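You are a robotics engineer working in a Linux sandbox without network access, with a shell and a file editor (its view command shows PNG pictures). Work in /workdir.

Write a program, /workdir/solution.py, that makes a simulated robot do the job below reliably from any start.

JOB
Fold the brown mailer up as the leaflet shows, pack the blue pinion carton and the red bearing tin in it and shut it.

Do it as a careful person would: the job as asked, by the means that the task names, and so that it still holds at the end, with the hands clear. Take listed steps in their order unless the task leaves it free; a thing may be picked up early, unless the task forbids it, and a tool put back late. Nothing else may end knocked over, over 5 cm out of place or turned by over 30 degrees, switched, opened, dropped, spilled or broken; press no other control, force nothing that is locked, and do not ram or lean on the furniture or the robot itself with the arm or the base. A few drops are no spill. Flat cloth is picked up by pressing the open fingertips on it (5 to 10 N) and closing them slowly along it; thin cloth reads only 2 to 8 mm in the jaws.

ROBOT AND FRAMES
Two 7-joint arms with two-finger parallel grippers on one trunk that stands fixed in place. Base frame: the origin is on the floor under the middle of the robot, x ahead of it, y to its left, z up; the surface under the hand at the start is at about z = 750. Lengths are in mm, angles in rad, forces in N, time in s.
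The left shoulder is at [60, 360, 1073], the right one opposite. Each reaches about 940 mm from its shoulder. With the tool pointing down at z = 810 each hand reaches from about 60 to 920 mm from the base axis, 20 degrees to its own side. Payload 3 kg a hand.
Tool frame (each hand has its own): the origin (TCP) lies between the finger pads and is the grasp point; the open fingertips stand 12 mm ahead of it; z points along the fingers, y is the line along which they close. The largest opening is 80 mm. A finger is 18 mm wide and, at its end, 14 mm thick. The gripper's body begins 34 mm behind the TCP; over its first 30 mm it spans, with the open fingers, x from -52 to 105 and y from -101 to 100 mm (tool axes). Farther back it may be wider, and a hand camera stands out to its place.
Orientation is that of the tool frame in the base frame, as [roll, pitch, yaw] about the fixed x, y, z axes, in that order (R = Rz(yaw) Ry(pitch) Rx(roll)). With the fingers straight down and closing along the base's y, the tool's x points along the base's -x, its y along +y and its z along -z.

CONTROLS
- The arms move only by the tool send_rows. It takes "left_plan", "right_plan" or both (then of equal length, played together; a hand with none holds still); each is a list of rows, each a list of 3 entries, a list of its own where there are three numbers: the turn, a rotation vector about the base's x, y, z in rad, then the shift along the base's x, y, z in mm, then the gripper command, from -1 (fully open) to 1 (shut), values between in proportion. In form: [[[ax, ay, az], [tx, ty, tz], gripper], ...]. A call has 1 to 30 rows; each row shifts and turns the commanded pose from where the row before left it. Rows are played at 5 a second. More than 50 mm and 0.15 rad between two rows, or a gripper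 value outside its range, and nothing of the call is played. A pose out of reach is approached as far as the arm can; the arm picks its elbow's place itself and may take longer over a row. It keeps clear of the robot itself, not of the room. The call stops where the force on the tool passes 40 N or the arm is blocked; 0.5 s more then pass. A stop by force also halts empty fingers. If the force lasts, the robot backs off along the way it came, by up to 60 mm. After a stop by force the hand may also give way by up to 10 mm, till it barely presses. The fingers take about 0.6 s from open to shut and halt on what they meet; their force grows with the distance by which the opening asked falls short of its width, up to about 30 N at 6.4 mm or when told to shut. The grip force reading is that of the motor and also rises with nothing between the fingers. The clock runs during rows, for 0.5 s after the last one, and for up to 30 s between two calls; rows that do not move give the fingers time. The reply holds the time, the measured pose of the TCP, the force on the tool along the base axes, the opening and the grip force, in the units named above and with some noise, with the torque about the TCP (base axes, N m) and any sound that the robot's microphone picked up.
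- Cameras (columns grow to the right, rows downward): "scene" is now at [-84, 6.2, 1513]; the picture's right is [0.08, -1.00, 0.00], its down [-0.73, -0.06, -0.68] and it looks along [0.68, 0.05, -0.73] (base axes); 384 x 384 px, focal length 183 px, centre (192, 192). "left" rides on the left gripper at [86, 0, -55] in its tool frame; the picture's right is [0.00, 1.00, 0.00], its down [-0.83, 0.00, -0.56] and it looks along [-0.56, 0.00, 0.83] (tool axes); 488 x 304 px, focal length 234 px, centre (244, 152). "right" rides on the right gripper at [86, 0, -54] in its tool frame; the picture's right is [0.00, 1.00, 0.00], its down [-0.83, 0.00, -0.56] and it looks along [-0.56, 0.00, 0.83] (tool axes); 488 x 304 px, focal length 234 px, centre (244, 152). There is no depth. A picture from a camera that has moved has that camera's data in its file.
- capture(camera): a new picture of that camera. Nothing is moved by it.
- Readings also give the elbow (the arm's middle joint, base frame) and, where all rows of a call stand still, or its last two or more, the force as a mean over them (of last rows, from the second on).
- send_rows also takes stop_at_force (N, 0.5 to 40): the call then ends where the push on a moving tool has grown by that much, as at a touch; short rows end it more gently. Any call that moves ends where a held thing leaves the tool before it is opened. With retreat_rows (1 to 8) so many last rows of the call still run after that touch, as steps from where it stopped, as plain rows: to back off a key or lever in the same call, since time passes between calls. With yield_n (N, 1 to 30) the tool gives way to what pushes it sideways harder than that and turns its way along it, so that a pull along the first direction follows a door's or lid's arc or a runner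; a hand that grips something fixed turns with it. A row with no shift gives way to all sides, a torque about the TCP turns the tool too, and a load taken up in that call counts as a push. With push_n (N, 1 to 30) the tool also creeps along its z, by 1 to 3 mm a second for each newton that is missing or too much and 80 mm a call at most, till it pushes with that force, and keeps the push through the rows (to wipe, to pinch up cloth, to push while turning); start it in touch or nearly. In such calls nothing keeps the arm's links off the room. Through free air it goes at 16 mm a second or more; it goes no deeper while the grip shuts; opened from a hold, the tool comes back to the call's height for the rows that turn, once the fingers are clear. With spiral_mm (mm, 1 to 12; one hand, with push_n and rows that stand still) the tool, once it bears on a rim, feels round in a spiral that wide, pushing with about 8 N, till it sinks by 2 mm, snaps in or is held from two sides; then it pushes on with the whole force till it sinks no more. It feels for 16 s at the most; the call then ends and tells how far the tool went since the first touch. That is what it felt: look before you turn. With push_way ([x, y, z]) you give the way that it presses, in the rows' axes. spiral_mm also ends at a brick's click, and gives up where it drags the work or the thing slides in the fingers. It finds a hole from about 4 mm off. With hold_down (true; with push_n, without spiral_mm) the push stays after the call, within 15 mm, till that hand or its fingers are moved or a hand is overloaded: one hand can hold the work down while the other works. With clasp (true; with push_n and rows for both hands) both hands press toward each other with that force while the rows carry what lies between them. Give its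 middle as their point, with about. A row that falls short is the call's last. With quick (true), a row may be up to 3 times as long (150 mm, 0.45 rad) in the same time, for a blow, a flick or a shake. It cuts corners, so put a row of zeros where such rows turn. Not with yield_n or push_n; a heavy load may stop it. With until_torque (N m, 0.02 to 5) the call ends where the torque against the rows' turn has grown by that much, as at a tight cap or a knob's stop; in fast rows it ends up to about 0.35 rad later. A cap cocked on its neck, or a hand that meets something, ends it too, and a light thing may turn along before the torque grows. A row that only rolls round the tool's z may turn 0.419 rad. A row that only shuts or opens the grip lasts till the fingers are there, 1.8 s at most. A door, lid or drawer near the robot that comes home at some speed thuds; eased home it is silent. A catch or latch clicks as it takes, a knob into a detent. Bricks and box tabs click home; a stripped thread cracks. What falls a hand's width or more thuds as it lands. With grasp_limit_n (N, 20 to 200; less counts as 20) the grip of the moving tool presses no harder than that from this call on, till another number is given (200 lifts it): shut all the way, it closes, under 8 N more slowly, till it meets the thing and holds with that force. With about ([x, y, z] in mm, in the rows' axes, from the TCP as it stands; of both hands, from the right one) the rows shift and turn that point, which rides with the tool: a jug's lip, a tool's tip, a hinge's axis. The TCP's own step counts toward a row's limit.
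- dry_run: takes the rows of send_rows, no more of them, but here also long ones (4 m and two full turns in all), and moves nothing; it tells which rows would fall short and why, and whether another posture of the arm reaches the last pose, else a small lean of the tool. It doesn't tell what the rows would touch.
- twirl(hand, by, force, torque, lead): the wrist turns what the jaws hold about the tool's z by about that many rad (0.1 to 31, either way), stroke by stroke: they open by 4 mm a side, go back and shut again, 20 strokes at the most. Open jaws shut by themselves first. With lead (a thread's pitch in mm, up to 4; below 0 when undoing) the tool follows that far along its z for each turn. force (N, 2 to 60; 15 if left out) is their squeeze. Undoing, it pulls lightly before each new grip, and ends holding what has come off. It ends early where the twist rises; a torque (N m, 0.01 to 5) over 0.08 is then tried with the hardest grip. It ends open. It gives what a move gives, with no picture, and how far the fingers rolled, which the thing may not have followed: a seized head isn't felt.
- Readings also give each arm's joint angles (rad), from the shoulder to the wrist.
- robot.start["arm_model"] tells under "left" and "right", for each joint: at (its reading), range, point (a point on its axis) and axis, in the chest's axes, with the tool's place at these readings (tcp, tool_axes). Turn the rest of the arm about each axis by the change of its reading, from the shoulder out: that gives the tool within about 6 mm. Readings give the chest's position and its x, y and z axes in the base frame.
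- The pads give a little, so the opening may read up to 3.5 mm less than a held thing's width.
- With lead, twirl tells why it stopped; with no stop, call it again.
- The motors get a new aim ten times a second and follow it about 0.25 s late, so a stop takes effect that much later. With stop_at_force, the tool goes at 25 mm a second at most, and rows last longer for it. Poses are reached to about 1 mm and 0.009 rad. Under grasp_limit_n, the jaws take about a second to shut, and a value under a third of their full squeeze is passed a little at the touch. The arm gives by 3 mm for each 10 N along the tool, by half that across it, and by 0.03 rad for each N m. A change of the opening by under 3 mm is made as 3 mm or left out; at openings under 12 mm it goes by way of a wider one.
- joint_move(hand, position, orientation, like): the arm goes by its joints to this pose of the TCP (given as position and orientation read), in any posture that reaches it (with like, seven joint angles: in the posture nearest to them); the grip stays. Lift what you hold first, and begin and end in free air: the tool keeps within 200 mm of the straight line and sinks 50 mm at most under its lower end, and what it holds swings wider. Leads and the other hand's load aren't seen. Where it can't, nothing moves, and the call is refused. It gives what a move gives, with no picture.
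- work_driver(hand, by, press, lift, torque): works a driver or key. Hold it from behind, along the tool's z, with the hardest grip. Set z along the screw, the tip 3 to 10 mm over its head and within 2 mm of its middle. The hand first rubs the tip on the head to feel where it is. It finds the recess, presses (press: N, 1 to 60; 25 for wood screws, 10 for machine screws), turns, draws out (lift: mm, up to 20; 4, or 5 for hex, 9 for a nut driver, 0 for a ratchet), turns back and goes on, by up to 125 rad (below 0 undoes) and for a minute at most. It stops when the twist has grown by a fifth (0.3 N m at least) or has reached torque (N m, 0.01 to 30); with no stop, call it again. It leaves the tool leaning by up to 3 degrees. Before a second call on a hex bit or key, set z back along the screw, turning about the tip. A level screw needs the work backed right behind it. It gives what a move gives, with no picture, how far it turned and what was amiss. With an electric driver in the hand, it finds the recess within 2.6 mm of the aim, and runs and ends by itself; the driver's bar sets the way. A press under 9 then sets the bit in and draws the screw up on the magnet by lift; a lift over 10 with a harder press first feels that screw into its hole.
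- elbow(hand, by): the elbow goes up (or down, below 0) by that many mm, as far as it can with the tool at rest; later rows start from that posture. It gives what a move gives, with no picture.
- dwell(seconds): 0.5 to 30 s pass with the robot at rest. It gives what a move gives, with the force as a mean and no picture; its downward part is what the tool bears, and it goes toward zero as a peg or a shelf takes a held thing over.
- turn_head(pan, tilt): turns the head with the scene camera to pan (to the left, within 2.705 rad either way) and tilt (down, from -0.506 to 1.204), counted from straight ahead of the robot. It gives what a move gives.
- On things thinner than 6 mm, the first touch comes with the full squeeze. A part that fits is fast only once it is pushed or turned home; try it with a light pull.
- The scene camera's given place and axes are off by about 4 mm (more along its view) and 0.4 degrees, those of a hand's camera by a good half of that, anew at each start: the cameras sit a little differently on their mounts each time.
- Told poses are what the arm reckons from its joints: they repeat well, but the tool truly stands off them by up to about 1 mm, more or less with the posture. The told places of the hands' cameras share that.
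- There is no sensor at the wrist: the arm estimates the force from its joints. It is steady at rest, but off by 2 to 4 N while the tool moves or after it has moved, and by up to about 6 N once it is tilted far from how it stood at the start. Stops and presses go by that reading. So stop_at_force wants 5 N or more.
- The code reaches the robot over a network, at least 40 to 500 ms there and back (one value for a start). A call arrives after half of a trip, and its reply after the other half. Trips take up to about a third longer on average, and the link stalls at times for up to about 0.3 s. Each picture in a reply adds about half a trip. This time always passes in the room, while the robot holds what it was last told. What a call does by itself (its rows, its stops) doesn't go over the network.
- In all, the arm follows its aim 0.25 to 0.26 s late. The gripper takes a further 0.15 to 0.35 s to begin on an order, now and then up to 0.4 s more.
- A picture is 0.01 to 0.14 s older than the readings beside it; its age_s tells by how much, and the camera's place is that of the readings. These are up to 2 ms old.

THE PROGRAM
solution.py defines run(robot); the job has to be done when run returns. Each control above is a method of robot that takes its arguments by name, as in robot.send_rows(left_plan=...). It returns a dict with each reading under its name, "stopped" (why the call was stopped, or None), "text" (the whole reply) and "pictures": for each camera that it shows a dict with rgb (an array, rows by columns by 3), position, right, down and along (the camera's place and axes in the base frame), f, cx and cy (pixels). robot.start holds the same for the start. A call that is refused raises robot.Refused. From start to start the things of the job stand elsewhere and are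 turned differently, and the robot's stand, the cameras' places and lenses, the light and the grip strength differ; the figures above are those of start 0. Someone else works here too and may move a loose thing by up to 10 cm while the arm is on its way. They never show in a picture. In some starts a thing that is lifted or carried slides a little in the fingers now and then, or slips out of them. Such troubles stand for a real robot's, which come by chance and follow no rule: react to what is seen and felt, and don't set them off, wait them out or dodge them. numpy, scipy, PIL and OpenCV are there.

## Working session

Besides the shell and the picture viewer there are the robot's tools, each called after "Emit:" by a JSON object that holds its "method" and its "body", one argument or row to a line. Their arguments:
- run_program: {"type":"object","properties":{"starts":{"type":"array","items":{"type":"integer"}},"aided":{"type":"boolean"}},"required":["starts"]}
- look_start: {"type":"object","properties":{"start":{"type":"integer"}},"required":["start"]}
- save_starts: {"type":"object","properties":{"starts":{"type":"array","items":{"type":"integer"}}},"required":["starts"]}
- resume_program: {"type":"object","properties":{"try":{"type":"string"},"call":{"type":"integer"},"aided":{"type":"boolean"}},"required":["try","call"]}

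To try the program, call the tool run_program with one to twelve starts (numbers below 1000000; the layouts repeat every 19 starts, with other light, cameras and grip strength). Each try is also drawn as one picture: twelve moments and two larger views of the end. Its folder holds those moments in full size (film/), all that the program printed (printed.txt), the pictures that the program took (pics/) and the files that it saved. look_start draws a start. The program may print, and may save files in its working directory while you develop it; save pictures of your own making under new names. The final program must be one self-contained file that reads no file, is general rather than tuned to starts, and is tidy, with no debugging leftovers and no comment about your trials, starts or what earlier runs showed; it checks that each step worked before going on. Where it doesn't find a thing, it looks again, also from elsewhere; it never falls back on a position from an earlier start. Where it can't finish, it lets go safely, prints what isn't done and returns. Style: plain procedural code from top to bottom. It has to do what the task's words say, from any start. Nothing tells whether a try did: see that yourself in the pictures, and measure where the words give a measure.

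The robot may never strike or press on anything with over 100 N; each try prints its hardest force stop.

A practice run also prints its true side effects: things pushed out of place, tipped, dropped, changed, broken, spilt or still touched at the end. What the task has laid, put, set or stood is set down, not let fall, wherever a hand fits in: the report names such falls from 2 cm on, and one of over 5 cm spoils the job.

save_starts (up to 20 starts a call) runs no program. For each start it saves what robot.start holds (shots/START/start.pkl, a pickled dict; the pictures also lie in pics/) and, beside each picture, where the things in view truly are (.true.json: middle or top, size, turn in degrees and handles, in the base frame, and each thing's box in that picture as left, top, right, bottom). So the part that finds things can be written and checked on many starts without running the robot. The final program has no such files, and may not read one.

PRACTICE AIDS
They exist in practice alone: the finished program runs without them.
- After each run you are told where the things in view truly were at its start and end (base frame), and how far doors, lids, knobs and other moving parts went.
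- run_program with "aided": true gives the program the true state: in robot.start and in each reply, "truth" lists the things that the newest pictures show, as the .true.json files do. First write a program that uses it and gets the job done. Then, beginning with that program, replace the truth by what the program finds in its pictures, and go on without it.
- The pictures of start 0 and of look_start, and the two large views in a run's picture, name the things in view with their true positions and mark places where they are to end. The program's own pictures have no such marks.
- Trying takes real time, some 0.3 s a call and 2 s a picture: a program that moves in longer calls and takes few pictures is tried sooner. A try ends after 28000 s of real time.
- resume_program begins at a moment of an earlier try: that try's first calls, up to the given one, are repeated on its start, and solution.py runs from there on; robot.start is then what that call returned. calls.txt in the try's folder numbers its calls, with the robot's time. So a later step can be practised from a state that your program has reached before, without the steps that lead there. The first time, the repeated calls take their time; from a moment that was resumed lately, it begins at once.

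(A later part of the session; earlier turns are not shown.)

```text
truly, at the end (base frame, mm): brown mailer right wall top middle [480.0, -139.0, 812.0], turned to 92.6 degrees (shut 90.0, open 0.0); brown mailer left wall top middle [475.0, 21.0, 812.0], turned to 91.2 degrees (shut 90.0, open 0.0); brown mailer right outer wall middle [480.0, -142.0, 782.0], turned to 89.6 degrees (shut 90.0, open 0.0); brown mailer right lid wing middle [482.0, -130.0, 788.0], turned to 92.8 degrees (shut 90.0, open 0.0); brown mailer left outer wall middle [475.0, 25.0, 782.0], turned to 89.5 degrees (shut 90.0, open 0.0); brown mailer left lid wing middle [477.0, 12.0, 788.0], turned to 92.0 degrees (shut 90.0, open 0.0); brown mailer right inner wall middle [480.0, -135.0, 783.0], turned to 86.7 degrees (shut 90.0, open 0.0); brown mailer left inner wall middle [475.0, 18.0, 783.0], turned to 88.1 degrees (shut 90.0, open 0.0); brown mailer lid middle [478.0, -59.0, 810.0], turned to 91.5 degrees (shut 90.0, open 0.0); brown mailer back wall middle [529.0, -57.0, 782.0], turned to 90.9 degrees (shut 90.0, open 0.0); brown mailer front wall middle [426.0, -61.0, 782.0], turned to 89.4 degrees (shut 90.0, open 0.0); instruction sheet middle [485.0, -450.0, 750.0], its own corners [[373.0, -387.0, 750.0], [388.0, -535.0, 750.0], [597.0, -513.0, 750.0], [582.0, -366.0, 750.0]], 100% lying open; yellow club t-shirt middle [611.0, 412.0, 802.0], its own corners (two of the hem, then the upper outer ends) [[731.0, 433.0, 805.0], [728.0, 368.0, 800.0], [641.0, 341.0, 801.0], [645.0, 484.0, 803.0]], the middle of its top edge [736.0, 412.0, 799.0], 27% lying open; folded yellow club t-shirt middle [629.0, 411.0, 760.0], turned -91.0 degrees
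truly, parts that move: brown mailer left inner wall turns from 90 (shut) to 0 (open) degrees: -0 at the start, -0 to 154.2 on the way, 88.1 at the end; brown mailer left wall top turns from 90 (shut) to 0 (open) degrees: -0 at the start, -0 to 94.1 on the way, 91.2 at the end; brown mailer left outer wall turns from 90 (shut) to 0 (open) degrees: -0 at the start, -0.1 to 90.4 on the way, 89.5 at the end; brown mailer left front ear turns from 90 (shut) to 0 (open) degrees: -0 at the start, -0 to 150.4 on the way, 89.4 at the end; brown mailer left back ear turns from 90 (shut) to 0 (open) degrees: 0 at the start, 0 to 157.8 on the way, 89.5 at the end; brown mailer front wall turns from 90 (shut) to 0 (open) degrees: 0 at the start, 0 to 130.7 on the way, 89.4 at the end; brown mailer left lid wing turns from 90 (shut) to 0 (open) degrees: 0 at the start, -1.1 to 161 on the way, 92 at the end; brown mailer right lid wing turns from 90 (shut) to 0 (open) degrees: 0 at the start, -6.2 to 161.7 on the way, 92.8 at the end
The mailer is folded, packed and shut.

start 1003: the program ran to its end; ended at 849 s after 483 calls; force stops 1, the hardest at 40 N; side effects: none; picture: runs/056_start1003/film.png
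truly, at the start (base frame, mm): brown mailer middle [512.0, 77.0, 751.0], turned -108.0 degrees; blue pinion carton middle [643.0, 332.0, 759.0], turned 18.0 degrees; brown mailer inside top [516.0, 76.0, 753.0], turned -108.0 degrees; red bearing tin middle [667.0, -140.0, 758.0], turned -75.0 degrees; brown mailer left inner wall middle [567.0, 249.0, 751.0], turned to -0.0 degrees (shut 90.0, open 0.0); yellow club t-shirt middle [611.0, 512.0, 802.0], its own corners (two of the hem, then the upper outer ends) [[731.0, 533.0, 805.0], [728.0, 468.0, 800.0], [641.0, 441.0, 801.0], [645.0, 584.0, 803.0]], the middle of its top edge [736.0, 512.0, 799.0], 27% lying open; brown mailer left wall top middle [557.0, 218.0, 751.0], turned to -0.0 degrees (shut 90.0, open 0.0); folded yellow club t-shirt middle [631.0, 519.0, 781.0], turned -89.0 degrees; brown mailer left outer wall middle [547.0, 185.0, 751.0], turned to -0.0 degrees (shut 90.0, open 0.0); folded yellow club t-shirt middle [629.0, 511.0, 760.0], turned -91.0 degrees; brown mailer left front ear middle [466.0, 199.0, 751.0], turned to -0.0 degrees (shut 90.0, open 0.0); brown mailer left back ear middle [620.0, 150.0, 751.0], turned to 0.0 degrees (shut 90.0, open 0.0); brown mailer right lid wing middle [639.0, -62.0, 751.0], turned to 0.0 degrees (shut 90.0, open 0.0); brown mailer right back ear middle [558.0, -45.0, 751.0], turned to 0.0 degrees (shut 90.0, open 0.0); brown mailer left lid wing middle [696.0, 117.0, 751.0], turned to 0.0 degrees (shut 90.0, open 0.0); brown mailer lid middle [667.0, 28.0, 751.0], turned to -0.0 degrees (shut 90.0, open 0.0)
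truly, at the end (base frame, mm): brown mailer right wall top middle [506.0, -28.0, 812.0], turned to 91.6 degrees (shut 90.0, open 0.0); brown mailer left wall top middle [500.0, 132.0, 812.0], turned to 91.6 degrees (shut 90.0, open 0.0); brown mailer right outer wall middle [506.0, -32.0, 782.0], turned to 89.5 degrees (shut 90.0, open 0.0); brown mailer right lid wing middle [507.0, -19.0, 788.0], turned to 93.7 degrees (shut 90.0, open 0.0); brown mailer left outer wall middle [500.0, 135.0, 782.0], turned to 89.5 degrees (shut 90.0, open 0.0); brown mailer left lid wing middle [502.0, 123.0, 788.0], turned to 90.6 degrees (shut 90.0, open 0.0); brown mailer right inner wall middle [506.0, -25.0, 783.0], turned to 87.7 degrees (shut 90.0, open 0.0); brown mailer left inner wall middle [500.0, 128.0, 783.0], turned to 87.8 degrees (shut 90.0, open 0.0); brown mailer lid middle [503.0, 52.0, 810.0], turned to 91.4 degrees (shut 90.0, open 0.0); brown mailer back wall middle [554.0, 54.0, 782.0], turned to 91.2 degrees (shut 90.0, open 0.0); brown mailer front wall middle [451.0, 50.0, 782.0], turned to 89.2 degrees (shut 90.0, open 0.0); instruction sheet middle [485.0, -350.0, 750.0], its own corners [[373.0, -287.0, 750.0], [388.0, -435.0, 750.0], [597.0, -413.0, 750.0], [582.0, -266.0, 750.0]], 100% lying open; yellow club t-shirt middle [611.0, 512.0, 802.0], its own corners (two of the hem, then the upper outer ends) [[731.0, 533.0, 805.0], [728.0, 468.0, 800.0], [641.0, 441.0, 801.0], [645.0, 584.0, 803.0]], the middle of its top edge [736.0, 512.0, 799.0], 27% lying open; folded yellow club t-shirt middle [629.0, 511.0, 760.0], turned -91.0 degrees
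truly, parts that move: brown mailer left inner wall turns from 90 (shut) to 0 (open) degrees: -0 at the start, -0.4 to 154.3 on the way, 87.8 at the end; brown mailer left wall top turns from 90 (shut) to 0 (open) degrees: -0 at the start, -0.4 to 94.1 on the way, 91.6 at the end; brown mailer left outer wall turns from 90 (shut) to 0 (open) degrees: -0 at the start, -0.1 to 90.5 on the way, 89.5 at the end; brown mailer left front ear turns from 90 (shut) to 0 (open) degrees: -0 at the start, -0 to 150.9 on the way, 89.4 at the end; brown mailer left back ear turns from 90 (shut) to 0 (open) degrees: 0 at the start, 0 to 157.6 on the way, 89.4 at the end; brown mailer right lid wing turns from 90 (shut) to 0 (open) degrees: 0 at the start, -6.6 to 165.4 on the way, 93.7 at the end; brown mailer right back ear turns from 90 (shut) to 0 (open) degrees: 0 at the start, 0 to 155.7 on the way, 89.4 at the end; brown mailer left lid wing turns from 90 (shut) to 0 (open) degrees: 0 at the start, -0.9 to 159.7 on the way, 90.6 at the end
The mailer is folded, packed and shut.

start 1004: the program ran to its end; ended at 1008 s after 482 calls; force stops 2, the hardest at 40 N; side effects: none; picture: runs/056_start1004/film.png
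truly, at the start (base frame, mm): brown mailer middle [558.0, -18.0, 751.0], turned -102.0 degrees; blue pinion carton middle [628.0, 243.0, 759.0], turned 1.0 degrees; brown mailer inside top [562.0, -19.0, 753.0], turned -102.0 degrees; red bearing tin middle [671.0, -253.0, 758.0], turned -74.0 degrees; brown mailer left inner wall middle [596.0, 158.0, 751.0], turned to -0.0 degrees (shut 90.0, open 0.0); brown mailer left wall top middle [589.0, 126.0, 751.0], turned to -0.0 degrees (shut 90.0, open 0.0); brown mailer left outer wall middle [582.0, 93.0, 751.0], turned to -0.0 degrees (shut 90.0, open 0.0); brown mailer left front ear middle [501.0, 99.0, 751.0], turned to -0.0 degrees (shut 90.0, open 0.0); brown mailer left back ear middle [658.0, 65.0, 751.0], turned to 0.0 degrees (shut 90.0, open 0.0); yellow club t-shirt middle [611.0, 412.0, 802.0], its own corners (two of the hem, then the upper outer ends) [[731.0, 433.0, 805.0], [728.0, 368.0, 800.0], [641.0, 341.0, 801.0], [645.0, 484.0, 803.0]], the middle of its top edge [736.0, 412.0, 799.0], 27% lying open; folded yellow club t-shirt middle [631.0, 419.0, 781.0], turned -89.0 degrees; brown mailer front wall middle [478.0, -1.0, 751.0], turned to 0.0 degrees (shut 90.0, open 0.0); folded yellow club t-shirt middle [629.0, 411.0, 760.0], turned -91.0 degrees; brown mailer right inner wall middle [519.0, -195.0, 751.0], turned to -0.0 degrees (shut 90.0, open 0.0); brown mailer left lid wing middle [737.0, 39.0, 751.0], turned to 0.0 degrees (shut 90.0, open 0.0); brown mailer back wall middle [638.0, -36.0, 751.0], turned to -0.0 degrees (shut 90.0, open 0.0)
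truly, at the end (base frame, mm): brown mailer right wall top middle [505.0, -122.0, 812.0], turned to 92.2 degrees (shut 90.0, open 0.0); brown mailer left wall top middle [504.0, 38.0, 812.0], turned to 91.7 degrees (shut 90.0, open 0.0); brown mailer right outer wall middle [505.0, -126.0, 782.0], turned to 89.6 degrees (shut 90.0, open 0.0); brown mailer right lid wing middle [506.0, -112.0, 788.0], turned to 94.7 degrees (shut 90.0, open 0.0); brown mailer left outer wall middle [504.0, 41.0, 782.0], turned to 89.6 degrees (shut 90.0, open 0.0); brown mailer left lid wing middle [505.0, 29.0, 788.0], turned to 91.3 degrees (shut 90.0, open 0.0); brown mailer right inner wall middle [505.0, -119.0, 783.0], turned to 87.1 degrees (shut 90.0, open 0.0); brown mailer left inner wall middle [504.0, 34.0, 783.0], turned to 87.7 degrees (shut 90.0, open 0.0); brown mailer lid middle [505.0, -42.0, 810.0], turned to 91.5 degrees (shut 90.0, open 0.0); brown mailer back wall middle [555.0, -42.0, 782.0], turned to 91.2 degrees (shut 90.0, open 0.0); brown mailer front wall middle [453.0, -43.0, 782.0], turned to 89.2 degrees (shut 90.0, open 0.0); instruction sheet middle [485.0, -450.0, 750.0], its own corners [[373.0, -387.0, 750.0], [388.0, -535.0, 750.0], [597.0, -513.0, 750.0], [582.0, -366.0, 750.0]], 100% lying open; yellow club t-shirt middle [611.0, 412.0, 802.0], its own corners (two of the hem, then the upper outer ends) [[731.0, 433.0, 805.0], [728.0, 368.0, 800.0], [641.0, 341.0, 801.0], [645.0, 484.0, 803.0]], the middle of its top edge [736.0, 412.0, 799.0], 27% lying open; folded yellow club t-shirt middle [629.0, 411.0, 760.0], turned -91.0 degrees
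truly, parts that move: brown mailer left inner wall turns from 90 (shut) to 0 (open) degrees: -0 at the start, -0 to 154.3 on the way, 87.7 at the end; brown mailer left wall top turns from 90 (shut) to 0 (open) degrees: -0 at the start, -0 to 94 on the way, 91.7 at the end; brown mailer left outer wall turns from 90 (shut) to 0 (open) degrees: -0 at the start, -0 to 90.5 on the way, 89.6 at the end; brown mailer left front ear turns from 90 (shut) to 0 (open) degrees: -0 at the start, -0 to 150.5 on the way, 89.4 at the end; brown mailer left back ear turns from 90 (shut) to 0 (open) degrees: 0 at the start, 0 to 158.5 on the way, 89.5 at the end; brown mailer front wall turns from 90 (shut) to 0 (open) degrees: 0 at the start, 0 to 129.8 on the way, 89.2 at the end; brown mailer right inner wall turns from 90 (shut) to 0 (open) degrees: -0 at the start, -0.1 to 154.3 on the way, 87.1 at the end; brown mailer left lid wing turns from 90 (shut) to 0 (open) degrees: 0 at the start, -1.1 to 157.8 on the way, 91.3 at the end
The mailer is folded, packed and shut.

start 1005: the program ran to its end; ended at 875 s after 492 calls; force stops 2, the hardest at 40 N; side effects: none; picture: runs/056_start1005/film.png
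truly, at the start (base frame, mm): brown mailer middle [412.0, -20.0, 751.0], turned -104.0 degrees; blue pinion carton middle [569.0, 203.0, 759.0], turned 21.0 degrees; brown mailer inside top [416.0, -21.0, 753.0], turned -104.0 degrees; red bearing tin middle [556.0, -254.0, 758.0], turned -90.0 degrees; brown mailer right lid wing middle [547.0, -151.0, 751.0], turned to 0.0 degrees (shut 90.0, open 0.0); brown mailer right back ear middle [465.0, -139.0, 751.0], turned to 0.0 degrees (shut 90.0, open 0.0); brown mailer left inner wall middle [456.0, 156.0, 751.0], turned to -0.0 degrees (shut 90.0, open 0.0); brown mailer left wall top middle [448.0, 124.0, 751.0], turned to -0.0 degrees (shut 90.0, open 0.0); brown mailer lid middle [569.0, -59.0, 751.0], turned to -0.0 degrees (shut 90.0, open 0.0); brown mailer tuck flap middle [644.0, -78.0, 751.0], turned to -0.0 degrees (shut 90.0, open 0.0); brown mailer left outer wall middle [440.0, 91.0, 751.0], turned to -0.0 degrees (shut 90.0, open 0.0); brown mailer right inner wall middle [368.0, -195.0, 751.0], turned to -0.0 degrees (shut 90.0, open 0.0); brown mailer back wall middle [492.0, -40.0, 751.0], turned to -0.0 degrees (shut 90.0, open 0.0); yellow club t-shirt middle [511.0, 412.0, 802.0], its own corners (two of the hem, then the upper outer ends) [[631.0, 433.0, 805.0], [628.0, 368.0, 800.0], [541.0, 341.0, 801.0], [545.0, 484.0, 803.0]], the middle of its top edge [636.0, 412.0, 799.0], 27% lying open; brown mailer left back ear middle [515.0, 60.0, 751.0], turned to 0.0 degrees (shut 90.0, open 0.0); brown mailer right outer wall middle [384.0, -130.0, 751.0], turned to -0.0 degrees (shut 90.0, open 0.0)
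truly, at the end (base frame, mm): brown mailer right wall top middle [471.0, -140.0, 812.0], turned to 91.7 degrees (shut 90.0, open 0.0); brown mailer left wall top middle [463.0, 20.0, 812.0], turned to 90.5 degrees (shut 90.0, open 0.0); brown mailer right outer wall middle [471.0, -143.0, 782.0], turned to 89.6 degrees (shut 90.0, open 0.0); brown mailer right lid wing middle [472.0, -129.0, 788.0], turned to 97.3 degrees (shut 90.0, open 0.0); brown mailer left outer wall middle [463.0, 24.0, 782.0], turned to 89.5 degrees (shut 90.0, open 0.0); brown mailer left lid wing middle [465.0, 12.0, 788.0], turned to 91.8 degrees (shut 90.0, open 0.0); brown mailer right inner wall middle [471.0, -136.0, 783.0], turned to 87.6 degrees (shut 90.0, open 0.0); brown mailer left inner wall middle [464.0, 17.0, 783.0], turned to 88.8 degrees (shut 90.0, open 0.0); brown mailer lid middle [468.0, -60.0, 810.0], turned to 91.5 degrees (shut 90.0, open 0.0); brown mailer back wall middle [518.0, -57.0, 782.0], turned to 91.1 degrees (shut 90.0, open 0.0); brown mailer front wall middle [415.0, -62.0, 782.0], turned to 89.3 degrees (shut 90.0, open 0.0); instruction sheet middle [385.0, -450.0, 750.0], its own corners [[273.0, -387.0, 750.0], [288.0, -535.0, 750.0], [497.0, -513.0, 750.0], [482.0, -366.0, 750.0]], 100% lying open; yellow club t-shirt middle [511.0, 412.0, 802.0], its own corners (two of the hem, then the upper outer ends) [[631.0, 433.0, 805.0], [628.0, 368.0, 800.0], [541.0, 341.0, 801.0], [545.0, 484.0, 803.0]], the middle of its top edge [636.0, 412.0, 799.0], 27% lying open; folded yellow club t-shirt middle [529.0, 411.0, 760.0], turned -91.0 degrees; mailer leaflet middle [870.0, 68.0, 883.0], turned -81.0 degrees; parts scale middle [665.0, -550.0, 759.0],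 turned -90.0 degrees
truly, parts that move: brown mailer right lid wing turns from 90 (shut) to 0 (open) degrees: 0 at the start, -1.5 to 170.5 on the way, 97.3 at the end; brown mailer right back ear turns from 90 (shut) to 0 (open) degrees: 0 at the start, 0 to 156 on the way, 89.4 at the end; brown mailer left inner wall turns from 90 (shut) to 0 (open) degrees: -0 at the start, -0 to 154.2 on the way, 88.8 at the end; brown mailer left wall top turns from 90 (shut) to 0 (open) degrees: -0 at the start, -0 to 94 on the way, 90.5 at the end; brown mailer lid turns from 90 (shut) to 0 (open) degrees: -0 at the start, -83.1 to 91.5 on the way, 91.5 at the end; brown mailer tuck flap turns from 90 (shut) to 0 (open) degrees: -0 at the start, -6.9 to 107.9 on the way, 88.1 at the end; brown mailer left outer wall turns from 90 (shut) to 0 (open) degrees: -0 at the start, -0.1 to 90.5 on the way, 89.5 at the end; brown mailer right inner wall turns from 90 (shut) to 0 (open) degrees: -0 at the start, -0 to 154.2 on the way, 87.6 at the end
The mailer is folded, packed and shut.

start 1006: the program ran to its end; ended at 882 s after 472 calls; force stops 1, the hardest at 40 N; side effects: none; picture: runs/056_start1006/film.png
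truly, at the start (base frame, mm): brown mailer middle [423.0, 59.0, 751.0], turned -79.0 degrees; blue pinion carton middle [590.0, 242.0, 759.0], turned 0.0 degrees; brown mailer inside top [427.0, 59.0, 753.0], turned -79.0 degrees; red bearing tin middle [617.0, -259.0, 758.0], turned -68.0 degrees; yellow club t-shirt middle [561.0, 412.0, 802.0], its own corners (two of the hem, then the upper outer ends) [[681.0, 433.0, 805.0], [678.0, 368.0, 800.0], [591.0, 341.0, 801.0], [595.0, 484.0, 803.0]], the middle of its top edge [686.0, 412.0, 799.0], 27% lying open; folded yellow club t-shirt middle [579.0, 411.0, 760.0], turned -91.0 degrees; brown mailer left lid wing middle [566.0, 181.0, 751.0], turned to 0.0 degrees (shut 90.0, open 0.0); brown mailer left back ear middle [484.0, 174.0, 751.0], turned to 0.0 degrees (shut 90.0, open 0.0); brown mailer tuck flap middle [658.0, 103.0, 751.0], turned to -0.0 degrees (shut 90.0, open 0.0); brown mailer right inner wall middle [457.0, -119.0, 751.0], turned to -0.0 degrees (shut 90.0, open 0.0); brown mailer lid middle [583.0, 88.0, 751.0], turned to -0.0 degrees (shut 90.0, open 0.0); brown mailer right wall top middle [451.0, -87.0, 751.0], turned to -0.0 degrees (shut 90.0, open 0.0); brown mailer right back ear middle [521.0, -27.0, 751.0], turned to 0.0 degrees (shut 90.0, open 0.0); brown mailer left inner wall middle [390.0, 236.0, 751.0], turned to -0.0 degrees (shut 90.0, open 0.0); brown mailer right outer wall middle [444.0, -53.0, 751.0], turned to -0.0 degrees (shut 90.0, open 0.0); brown mailer back wall middle [504.0, 74.0, 751.0], turned to -0.0 degrees (shut 90.0, open 0.0)
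truly, at the end (base frame, mm): brown mailer left wall top middle [475.0, 28.0, 812.0], turned to 91.4 degrees (shut 90.0, open 0.0); brown mailer right wall top middle [472.0, -133.0, 812.0], turned to 91.6 degrees (shut 90.0, open 0.0); brown mailer left outer wall middle [475.0, 31.0, 782.0], turned to 89.5 degrees (shut 90.0, open 0.0); brown mailer right lid wing middle [473.0, -125.0, 788.0], turned to 90.0 degrees (shut 90.0, open 0.0); brown mailer right outer wall middle [472.0, -136.0, 782.0], turned to 89.5 degrees (shut 90.0, open 0.0); brown mailer left lid wing middle [476.0, 18.0, 788.0], turned to 93.0 degrees (shut 90.0, open 0.0); brown mailer left inner wall middle [475.0, 24.0, 783.0], turned to 87.9 degrees (shut 90.0, open 0.0); brown mailer right inner wall middle [472.0, -129.0, 783.0], turned to 87.7 degrees (shut 90.0, open 0.0); brown mailer lid middle [474.0, -53.0, 810.0], turned to 91.5 degrees (shut 90.0, open 0.0); brown mailer back wall middle [524.0, -53.0, 782.0], turned to 91.1 degrees (shut 90.0, open 0.0); brown mailer front wall middle [421.0, -52.0, 782.0], turned to 89.3 degrees (shut 90.0, open 0.0); instruction sheet middle [435.0, -450.0, 750.0], its own corners [[323.0, -387.0, 750.0], [338.0, -535.0, 750.0], [547.0, -513.0, 750.0], [532.0, -366.0, 750.0]], 100% lying open; yellow club t-shirt middle [561.0, 412.0, 802.0], its own corners (two of the hem, then the upper outer ends) [[681.0, 433.0, 805.0], [678.0, 368.0, 800.0], [591.0, 341.0, 801.0], [595.0, 484.0, 803.0]], the middle of its top edge [686.0, 412.0, 799.0], 27% lying open; folded yellow club t-shirt middle [579.0, 411.0, 760.0], turned -91.0 degrees; parts scale middle [715.0, -550.0, 759.0], turned -90.0 degrees; mailer leaflet middle [939.0, 122.0, 883.0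], turned -104.0 degrees
truly, parts that move: brown mailer left lid wing turns from 90 (shut) to 0 (open) degrees: 0 at the start, -1.5 to 162.3 on the way, 93 at the end; brown mailer left back ear turns from 90 (shut) to 0 (open) degrees: 0 at the start, 0 to 158.6 on the way, 89.5 at the end; brown mailer tuck flap turns from 90 (shut) to 0 (open) degrees: -0 at the start, -5.8 to 115.8 on the way, 88.1 at the end; brown mailer right inner wall turns from 90 (shut) to 0 (open) degrees: -0 at the start, -0 to 154.3 on the way, 87.7 at the end; brown mailer lid turns from 90 (shut) to 0 (open) degrees: -0 at the start, -85.3 to 91.5 on the way, 91.5 at the end; brown mailer right wall top turns from 90 (shut) to 0 (open) degrees: -0 at the start, -0 to 94.1 on the way, 91.6 at the end; brown mailer right back ear turns from 90 (shut) to 0 (open) degrees: 0 at the start, -0.2 to 155.8 on the way, 89.5 at the end; brown mailer left inner wall turns from 90 (shut) to 0 (open) degrees: -0 at the start, -0 to 154.3 on the way, 87.9 at the end
The mailer is folded, packed and shut.

start 1007: the program ran to its end; ended at 926 s after 485 calls; force stops 0; side effects: none; picture: runs/056_start1007/film.png
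truly, at the start (base frame, mm): brown mailer middle [379.0, -49.0, 751.0], turned -110.0 degrees; blue pinion carton middle [514.0, 220.0, 759.0], turned 17.0 degrees; brown mailer inside top [383.0, -50.0, 753.0], turned -110.0 degrees; red bearing tin middle [555.0, -276.0, 758.0], turned -87.0 degrees; brown mailer right lid wing middle [499.0, -193.0, 751.0], turned to 0.0 degrees (shut 90.0, open 0.0); brown mailer tuck flap middle [604.0, -130.0, 751.0], turned to -0.0 degrees (shut 90.0, open 0.0); brown mailer lid middle [532.0, -104.0, 751.0], turned to -0.0 degrees (shut 90.0, open 0.0); brown mailer right back ear middle [420.0, -173.0, 751.0], turned to 0.0 degrees (shut 90.0, open 0.0); brown mailer back wall middle [456.0, -77.0, 751.0], turned to -0.0 degrees (shut 90.0, open 0.0); brown mailer left lid wing middle [564.0, -16.0, 751.0], turned to 0.0 degrees (shut 90.0, open 0.0); brown mailer right outer wall middle [340.0, -156.0, 751.0], turned to -0.0 degrees (shut 90.0, open 0.0); brown mailer right inner wall middle [317.0, -219.0, 751.0], turned to -0.0 degrees (shut 90.0, open 0.0); yellow club t-shirt middle [511.0, 412.0, 802.0], its own corners (two of the hem, then the upper outer ends) [[631.0, 433.0, 805.0], [628.0, 368.0, 800.0], [541.0, 341.0, 801.0], [545.0, 484.0, 803.0]], the middle of its top edge [636.0, 412.0, 799.0], 27% lying open; brown mailer left inner wall middle [441.0, 121.0, 751.0], turned to -0.0 degrees (shut 90.0, open 0.0); instruction sheet middle [385.0, -450.0, 750.0], its own corners [[273.0, -387.0, 750.0], [288.0, -535.0, 750.0], [497.0, -513.0, 750.0], [482.0, -366.0, 750.0]], 100% lying open; folded yellow club t-shirt middle [531.0, 419.0, 781.0], turned -89.0 degrees
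truly, at the end (base frame, mm): brown mailer left wall top middle [467.0, 7.0, 812.0], turned to 91.5 degrees (shut 90.0, open 0.0); brown mailer right wall top middle [476.0, -153.0, 812.0], turned to 92.3 degrees (shut 90.0, open 0.0); brown mailer left outer wall middle [466.0, 11.0, 782.0], turned to 89.5 degrees (shut 90.0, open 0.0); brown mailer left lid wing middle [469.0, -2.0, 788.0], turned to 92.4 degrees (shut 90.0, open 0.0); brown mailer right outer wall middle [476.0, -156.0, 782.0], turned to 89.6 degrees (shut 90.0, open 0.0); brown mailer right lid wing middle [477.0, -143.0, 788.0], turned to 94.0 degrees (shut 90.0, open 0.0); brown mailer left inner wall middle [467.0, 3.0, 783.0], turned to 87.8 degrees (shut 90.0, open 0.0); brown mailer right inner wall middle [476.0, -149.0, 783.0], turned to 87.0 degrees (shut 90.0, open 0.0); brown mailer lid middle [472.0, -73.0, 810.0], turned to 91.5 degrees (shut 90.0, open 0.0); brown mailer back wall middle [522.0, -70.0, 782.0], turned to 91.1 degrees (shut 90.0, open 0.0); brown mailer front wall middle [420.0, -76.0, 782.0], turned to 89.3 degrees (shut 90.0, open 0.0); instruction sheet middle [385.0, -450.0, 750.0], its own corners [[273.0, -387.0, 750.0], [288.0, -535.0, 750.0], [497.0, -513.0, 750.0], [482.0, -366.0, 750.0]], 100% lying open; yellow club t-shirt middle [511.0, 412.0, 802.0], its own corners (two of the hem, then the upper outer ends) [[631.0, 433.0, 805.0], [628.0, 368.0, 800.0], [541.0, 341.0, 801.0], [545.0, 484.0, 803.0]], the middle of its top edge [636.0, 412.0, 799.0], 27% lying open; folded yellow club t-shirt middle [529.0, 411.0, 760.0], turned -91.0 degrees; parts scale middle [665.0, -550.0, 759.0], turned -90.0 degrees; desk lamp middle [846.0, -425.0, 978.0], turned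 -78.0 degrees
truly, parts that move: brown mailer right lid wing turns from 90 (shut) to 0 (open) degrees: 0 at the start, -6.9 to 164.4 on the way, 94 at the end; brown mailer tuck flap turns from 90 (shut) to 0 (open) degrees: -0 at the start, -6.5 to 112.4 on the way, 88.1 at the end; brown mailer lid turns from 90 (shut) to 0 (open) degrees: -0 at the start, -84.5 to 91.5 on the way, 91.5 at the end; brown mailer right back ear turns from 90 (shut) to 0 (open) degrees: 0 at the start, 0 to 155.8 on the way, 89.5 at the end; brown mailer back wall turns from 90 (shut) to 0 (open) degrees: -0 at the start, -0 to 132.3 on the way, 91.1 at the end; brown mailer left lid wing turns from 90 (shut) to 0 (open) degrees: 0 at the start, -1.5 to 161.1 on the way, 92.4 at the end; brown mailer right outer wall turns from 90 (shut) to 0 (open) degrees: -0 at the start, -0 to 90.5 on the way, 89.6 at the end; brown mailer right inner wall turns from 90 (shut) to 0 (open) degrees: -0 at the start, -0 to 154.2 on the way, 87 at the end
The mailer is folded, packed and shut.

start 1008: the program ran to its end; ended at 830 s after 474 calls; force stops 5, the hardest at 40 N; side effects: bearing tin was dropped, not set down; red bearing tin was let fall 8 cm into its place; picture: runs/056_start1008/film.png
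truly, at the start (base frame, mm): brown mailer middle [529.0, 60.0, 751.0], turned -96.0 degrees; blue pinion carton middle [690.0, 264.0, 759.0], turned 13.0 degrees; brown mailer inside top [533.0, 60.0, 753.0], turned -96.0 degrees; red bearing tin middle [605.0, -180.0, 758.0], turned -111.0 degrees; brown mailer right inner wall middle [509.0, -119.0, 751.0], turned to -0.0 degrees (shut 90.0, open 0.0); brown mailer right lid wing middle [680.0, -52.0, 751.0], turned to 0.0 degrees (shut 90.0, open 0.0); brown mailer left front ear middle [461.0, 171.0, 751.0], turned to -0.0 degrees (shut 90.0, open 0.0); brown mailer right back ear middle [598.0, -51.0, 751.0], turned to 0.0 degrees (shut 90.0, open 0.0); brown mailer left inner wall middle [550.0, 240.0, 751.0], turned to -0.0 degrees (shut 90.0, open 0.0); brown mailer right wall top middle [513.0, -87.0, 751.0], turned to -0.0 degrees (shut 90.0, open 0.0); brown mailer left wall top middle [546.0, 207.0, 751.0], turned to -0.0 degrees (shut 90.0, open 0.0); instruction sheet middle [485.0, -400.0, 750.0], its own corners [[373.0, -337.0, 750.0], [388.0, -485.0, 750.0], [597.0, -463.0, 750.0], [582.0, -316.0, 750.0]], 100% lying open; brown mailer left outer wall middle [542.0, 174.0, 751.0], turned to -0.0 degrees (shut 90.0, open 0.0); brown mailer right outer wall middle [517.0, -53.0, 751.0], turned to -0.0 degrees (shut 90.0, open 0.0); yellow club t-shirt middle [611.0, 462.0, 802.0], its own corners (two of the hem, then the upper outer ends) [[731.0, 483.0, 805.0], [728.0, 418.0, 800.0], [641.0, 391.0, 801.0], [645.0, 534.0, 803.0]], the middle of its top edge [736.0, 462.0, 799.0], 27% lying open; parts scale middle [765.0, -500.0, 759.0], turned -90.0 degrees
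truly, at the end (base frame, mm): brown mailer middle [504.0, 11.0, 751.0], turned -89.0 degrees; brown mailer right wall top middle [504.0, -70.0, 812.0], turned to 92.2 degrees (shut 90.0, open 0.0); brown mailer left wall top middle [503.0, 91.0, 812.0], turned to 91.8 degrees (shut 90.0, open 0.0); brown mailer right outer wall middle [505.0, -73.0, 782.0], turned to 89.6 degrees (shut 90.0, open 0.0); brown mailer right lid wing middle [506.0, -61.0, 788.0], turned to 91.5 degrees (shut 90.0, open 0.0); brown mailer left lid wing middle [504.0, 82.0, 788.0], turned to 90.4 degrees (shut 90.0, open 0.0); brown mailer left outer wall middle [503.0, 94.0, 782.0], turned to 89.6 degrees (shut 90.0, open 0.0); brown mailer right inner wall middle [504.0, -66.0, 783.0], turned to 87.1 degrees (shut 90.0, open 0.0); brown mailer left inner wall middle [503.0, 87.0, 783.0], turned to 87.5 degrees (shut 90.0, open 0.0); brown mailer lid middle [504.0, 11.0, 810.0], turned to 91.5 degrees (shut 90.0, open 0.0); brown mailer back wall middle [554.0, 11.0, 782.0], turned to 91.2 degrees (shut 90.0, open 0.0); brown mailer front wall middle [452.0, 10.0, 782.0], turned to 89.2 degrees (shut 90.0, open 0.0); instruction sheet middle [485.0, -400.0, 750.0], its own corners [[373.0, -337.0, 750.0], [388.0, -485.0, 750.0], [597.0, -463.0, 750.0], [582.0, -316.0, 750.0]], 100% lying open; yellow club t-shirt middle [611.0, 462.0, 802.0], its own corners (two of the hem, then the upper outer ends) [[731.0, 483.0, 805.0], [728.0, 418.0, 800.0], [641.0, 391.0, 801.0], [645.0, 534.0, 803.0]], the middle of its top edge [736.0, 462.0, 799.0], 27% lying open; folded yellow club t-shirt middle [629.0, 461.0, 760.0], turned -91.0 degrees
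truly, parts that move: brown mailer right inner wall turns from 90 (shut) to 0 (open) degrees: -0 at the start, -0.1 to 154.3 on the way, 87.1 at the end; brown mailer right lid wing turns from 90 (shut) to 0 (open) degrees: 0 at the start, -1.4 to 161.1 on the way, 91.5 at the end; brown mailer left front ear turns from 90 (shut) to 0 (open) degrees: -0 at the start, -0 to 152.2 on the way, 89.4 at the end; brown mailer right back ear turns from 90 (shut) to 0 (open) degrees: 0 at the start, -0.1 to 157.2 on the way, 89.5 at the end; brown mailer left inner wall turns from 90 (shut) to 0 (open) degrees: -0 at the start, -0 to 154.3 on the way, 87.5 at the end; brown mailer right wall top turns from 90 (shut) to 0 (open) degrees: -0 at the start, -0.1 to 94.1 on the way, 92.2 at the end; brown mailer left wall top turns from 90 (shut) to 0 (open) degrees: -0 at the start, -0.1 to 94.1 on the way, 91.8 at the end; brown mailer left outer wall turns from 90 (shut) to 0 (open) degrees: -0 at the start, -0.1 to 90.5 on the way, 89.6 at the end
The mailer is folded, packed and shut.

start 1009: the program ran to its end; ended at 864 s after 482 calls; force stops 0; side effects: none; picture: runs/056_start1009/film.png
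truly, at the start (base frame, mm): brown mailer middle [555.0, 49.0, 751.0], turned -86.0 degrees; blue pinion carton middle [656.0, 228.0, 759.0], turned -6.0 degrees; brown mailer inside top [559.0, 50.0, 753.0], turned -86.0 degrees; red bearing tin middle [680.0, -260.0, 758.0], turned -115.0 degrees; brown mailer right inner wall middle [567.0, -131.0, 751.0], turned to -0.0 degrees (shut 90.0, open 0.0); brown mailer left wall top middle [545.0, 197.0, 751.0], turned to -0.0 degrees (shut 90.0, open 0.0); brown mailer left outer wall middle [547.0, 163.0, 751.0], turned to -0.0 degrees (shut 90.0, open 0.0); brown mailer left inner wall middle [543.0, 230.0, 751.0], turned to -0.0 degrees (shut 90.0, open 0.0); brown mailer right wall top middle [565.0, -98.0, 751.0], turned to -0.0 degrees (shut 90.0, open 0.0); brown mailer left front ear middle [468.0, 146.0, 751.0], turned to -0.0 degrees (shut 90.0, open 0.0); brown mailer right front ear middle [481.0, -58.0, 751.0], turned to -0.0 degrees (shut 90.0, open 0.0); brown mailer left back ear middle [629.0, 157.0, 751.0], turned to 0.0 degrees (shut 90.0, open 0.0); brown mailer right outer wall middle [563.0, -65.0, 751.0], turned to -0.0 degrees (shut 90.0, open 0.0); brown mailer front wall middle [474.0, 44.0, 751.0], turned to 0.0 degrees (shut 90.0, open 0.0); yellow club t-shirt middle [611.0, 412.0, 802.0], its own corners (two of the hem, then the upper outer ends) [[731.0, 433.0, 805.0], [728.0, 368.0, 800.0], [641.0, 341.0, 801.0], [645.0, 484.0, 803.0]], the middle of its top edge [736.0, 412.0, 799.0], 27% lying open; brown mailer back wall middle [637.0, 55.0, 751.0], turned to -0.0 degrees (shut 90.0, open 0.0)
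truly, at the end (base frame, mm): brown mailer right wall top middle [503.0, -133.0, 812.0], turned to 91.5 degrees (shut 90.0, open 0.0); brown mailer left wall top middle [497.0, 27.0, 812.0], turned to 91.6 degrees (shut 90.0, open 0.0); brown mailer right outer wall middle [503.0, -136.0, 782.0], turned to 89.5 degrees (shut 90.0, open 0.0); brown mailer right lid wing middle [504.0, -123.0, 788.0], turned to 94.6 degrees (shut 90.0, open 0.0); brown mailer left lid wing middle [498.0, 19.0, 788.0], turned to 90.0 degrees (shut 90.0, open 0.0); brown mailer left outer wall middle [497.0, 31.0, 782.0], turned to 89.5 degrees (shut 90.0, open 0.0); brown mailer right inner wall middle [503.0, -129.0, 783.0], turned to 87.9 degrees (shut 90.0, open 0.0); brown mailer left inner wall middle [497.0, 24.0, 783.0], turned to 87.7 degrees (shut 90.0, open 0.0); brown mailer lid middle [500.0, -53.0, 810.0], turned to 91.5 degrees (shut 90.0, open 0.0); brown mailer back wall middle [551.0, -51.0, 782.0], turned to 91.1 degrees (shut 90.0, open 0.0); brown mailer front wall middle [448.0, -55.0, 782.0], turned to 89.3 degrees (shut 90.0, open 0.0); instruction sheet middle [485.0, -450.0, 750.0], its own corners [[373.0, -387.0, 750.0], [388.0, -535.0, 750.0], [597.0, -513.0, 750.0], [582.0, -366.0, 750.0]], 100% lying open; yellow club t-shirt middle [611.0, 412.0, 802.0], its own corners (two of the hem, then the upper outer ends) [[731.0, 433.0, 805.0], [728.0, 368.0, 800.0], [641.0, 341.0, 801.0], [645.0, 484.0, 803.0]], the middle of its top edge [736.0, 412.0, 799.0], 27% lying open; folded yellow club t-shirt middle [629.0, 411.0, 760.0], turned -91.0 degrees
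truly, parts that move: brown mailer right inner wall turns from 90 (shut) to 0 (open) degrees: -0 at the start, -0 to 154.2 on the way, 87.9 at the end; brown mailer left wall top turns from 90 (shut) to 0 (open) degrees: -0 at the start, -0 to 94.1 on the way, 91.6 at the end; brown mailer left outer wall turns from 90 (shut) to 0 (open) degrees: -0 at the start, -0.1 to 90.5 on the way, 89.5 at the end; brown mailer left inner wall turns from 90 (shut) to 0 (open) degrees: -0 at the start, -0 to 154.3 on the way, 87.7 at the end; brown mailer right wall top turns from 90 (shut) to 0 (open) degrees: -0 at the start, -0 to 94.3 on the way, 91.5 at the end; brown mailer left front ear turns from 90 (shut) to 0 (open) degrees: -0 at the start, -0 to 153.2 on the way, 89.4 at the end; brown mailer right front ear turns from 90 (shut) to 0 (open) degrees: -0 at the start, -0 to 155.2 on the way, 89.4 at the end; brown mailer left back ear turns from 90 (shut) to 0 (open) degrees: 0 at the start, 0 to 155.6 on the way, 89.4 at the end
The mailer is folded, packed and shut.
```

```bash
cd /workdir; ls; ls runs | tail -15; ls runs/056_start1008 runs/056_start1008/film; wc -l solution.py src/*.py
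```

```text
__pycache__
dev
m.png
m2.png
m3.png
pics
rect.py
runs
shots
solution.py
src
start0
t1.py
t2.py
055_start136
055_start137
055_start138
055_start139
055_start140
056_start1000
056_start1001
056_start1002
056_start1003
056_start1004
056_start1005
056_start1006
056_start1007
056_start1008
056_start1009
runs/056_start1008:
calls.txt
film
film.png
pics
printed.txt
solution.py

runs/056_start1008/film:
00_0s.png
01_35s.png
02_71s.png
03_101s.png
04_144s.png
05_201s.png
06_319s.png
07_444s.png
08_578s.png
09_639s.png
10_743s.png
11_830s.png
  1653 solution.py
   170 src/a_head.py
   271 src/b_move.py
   289 src/c_see.py
   923 src/d_steps.py
   124 src/hook.py
    87 src/mock.py
  3517 total
```

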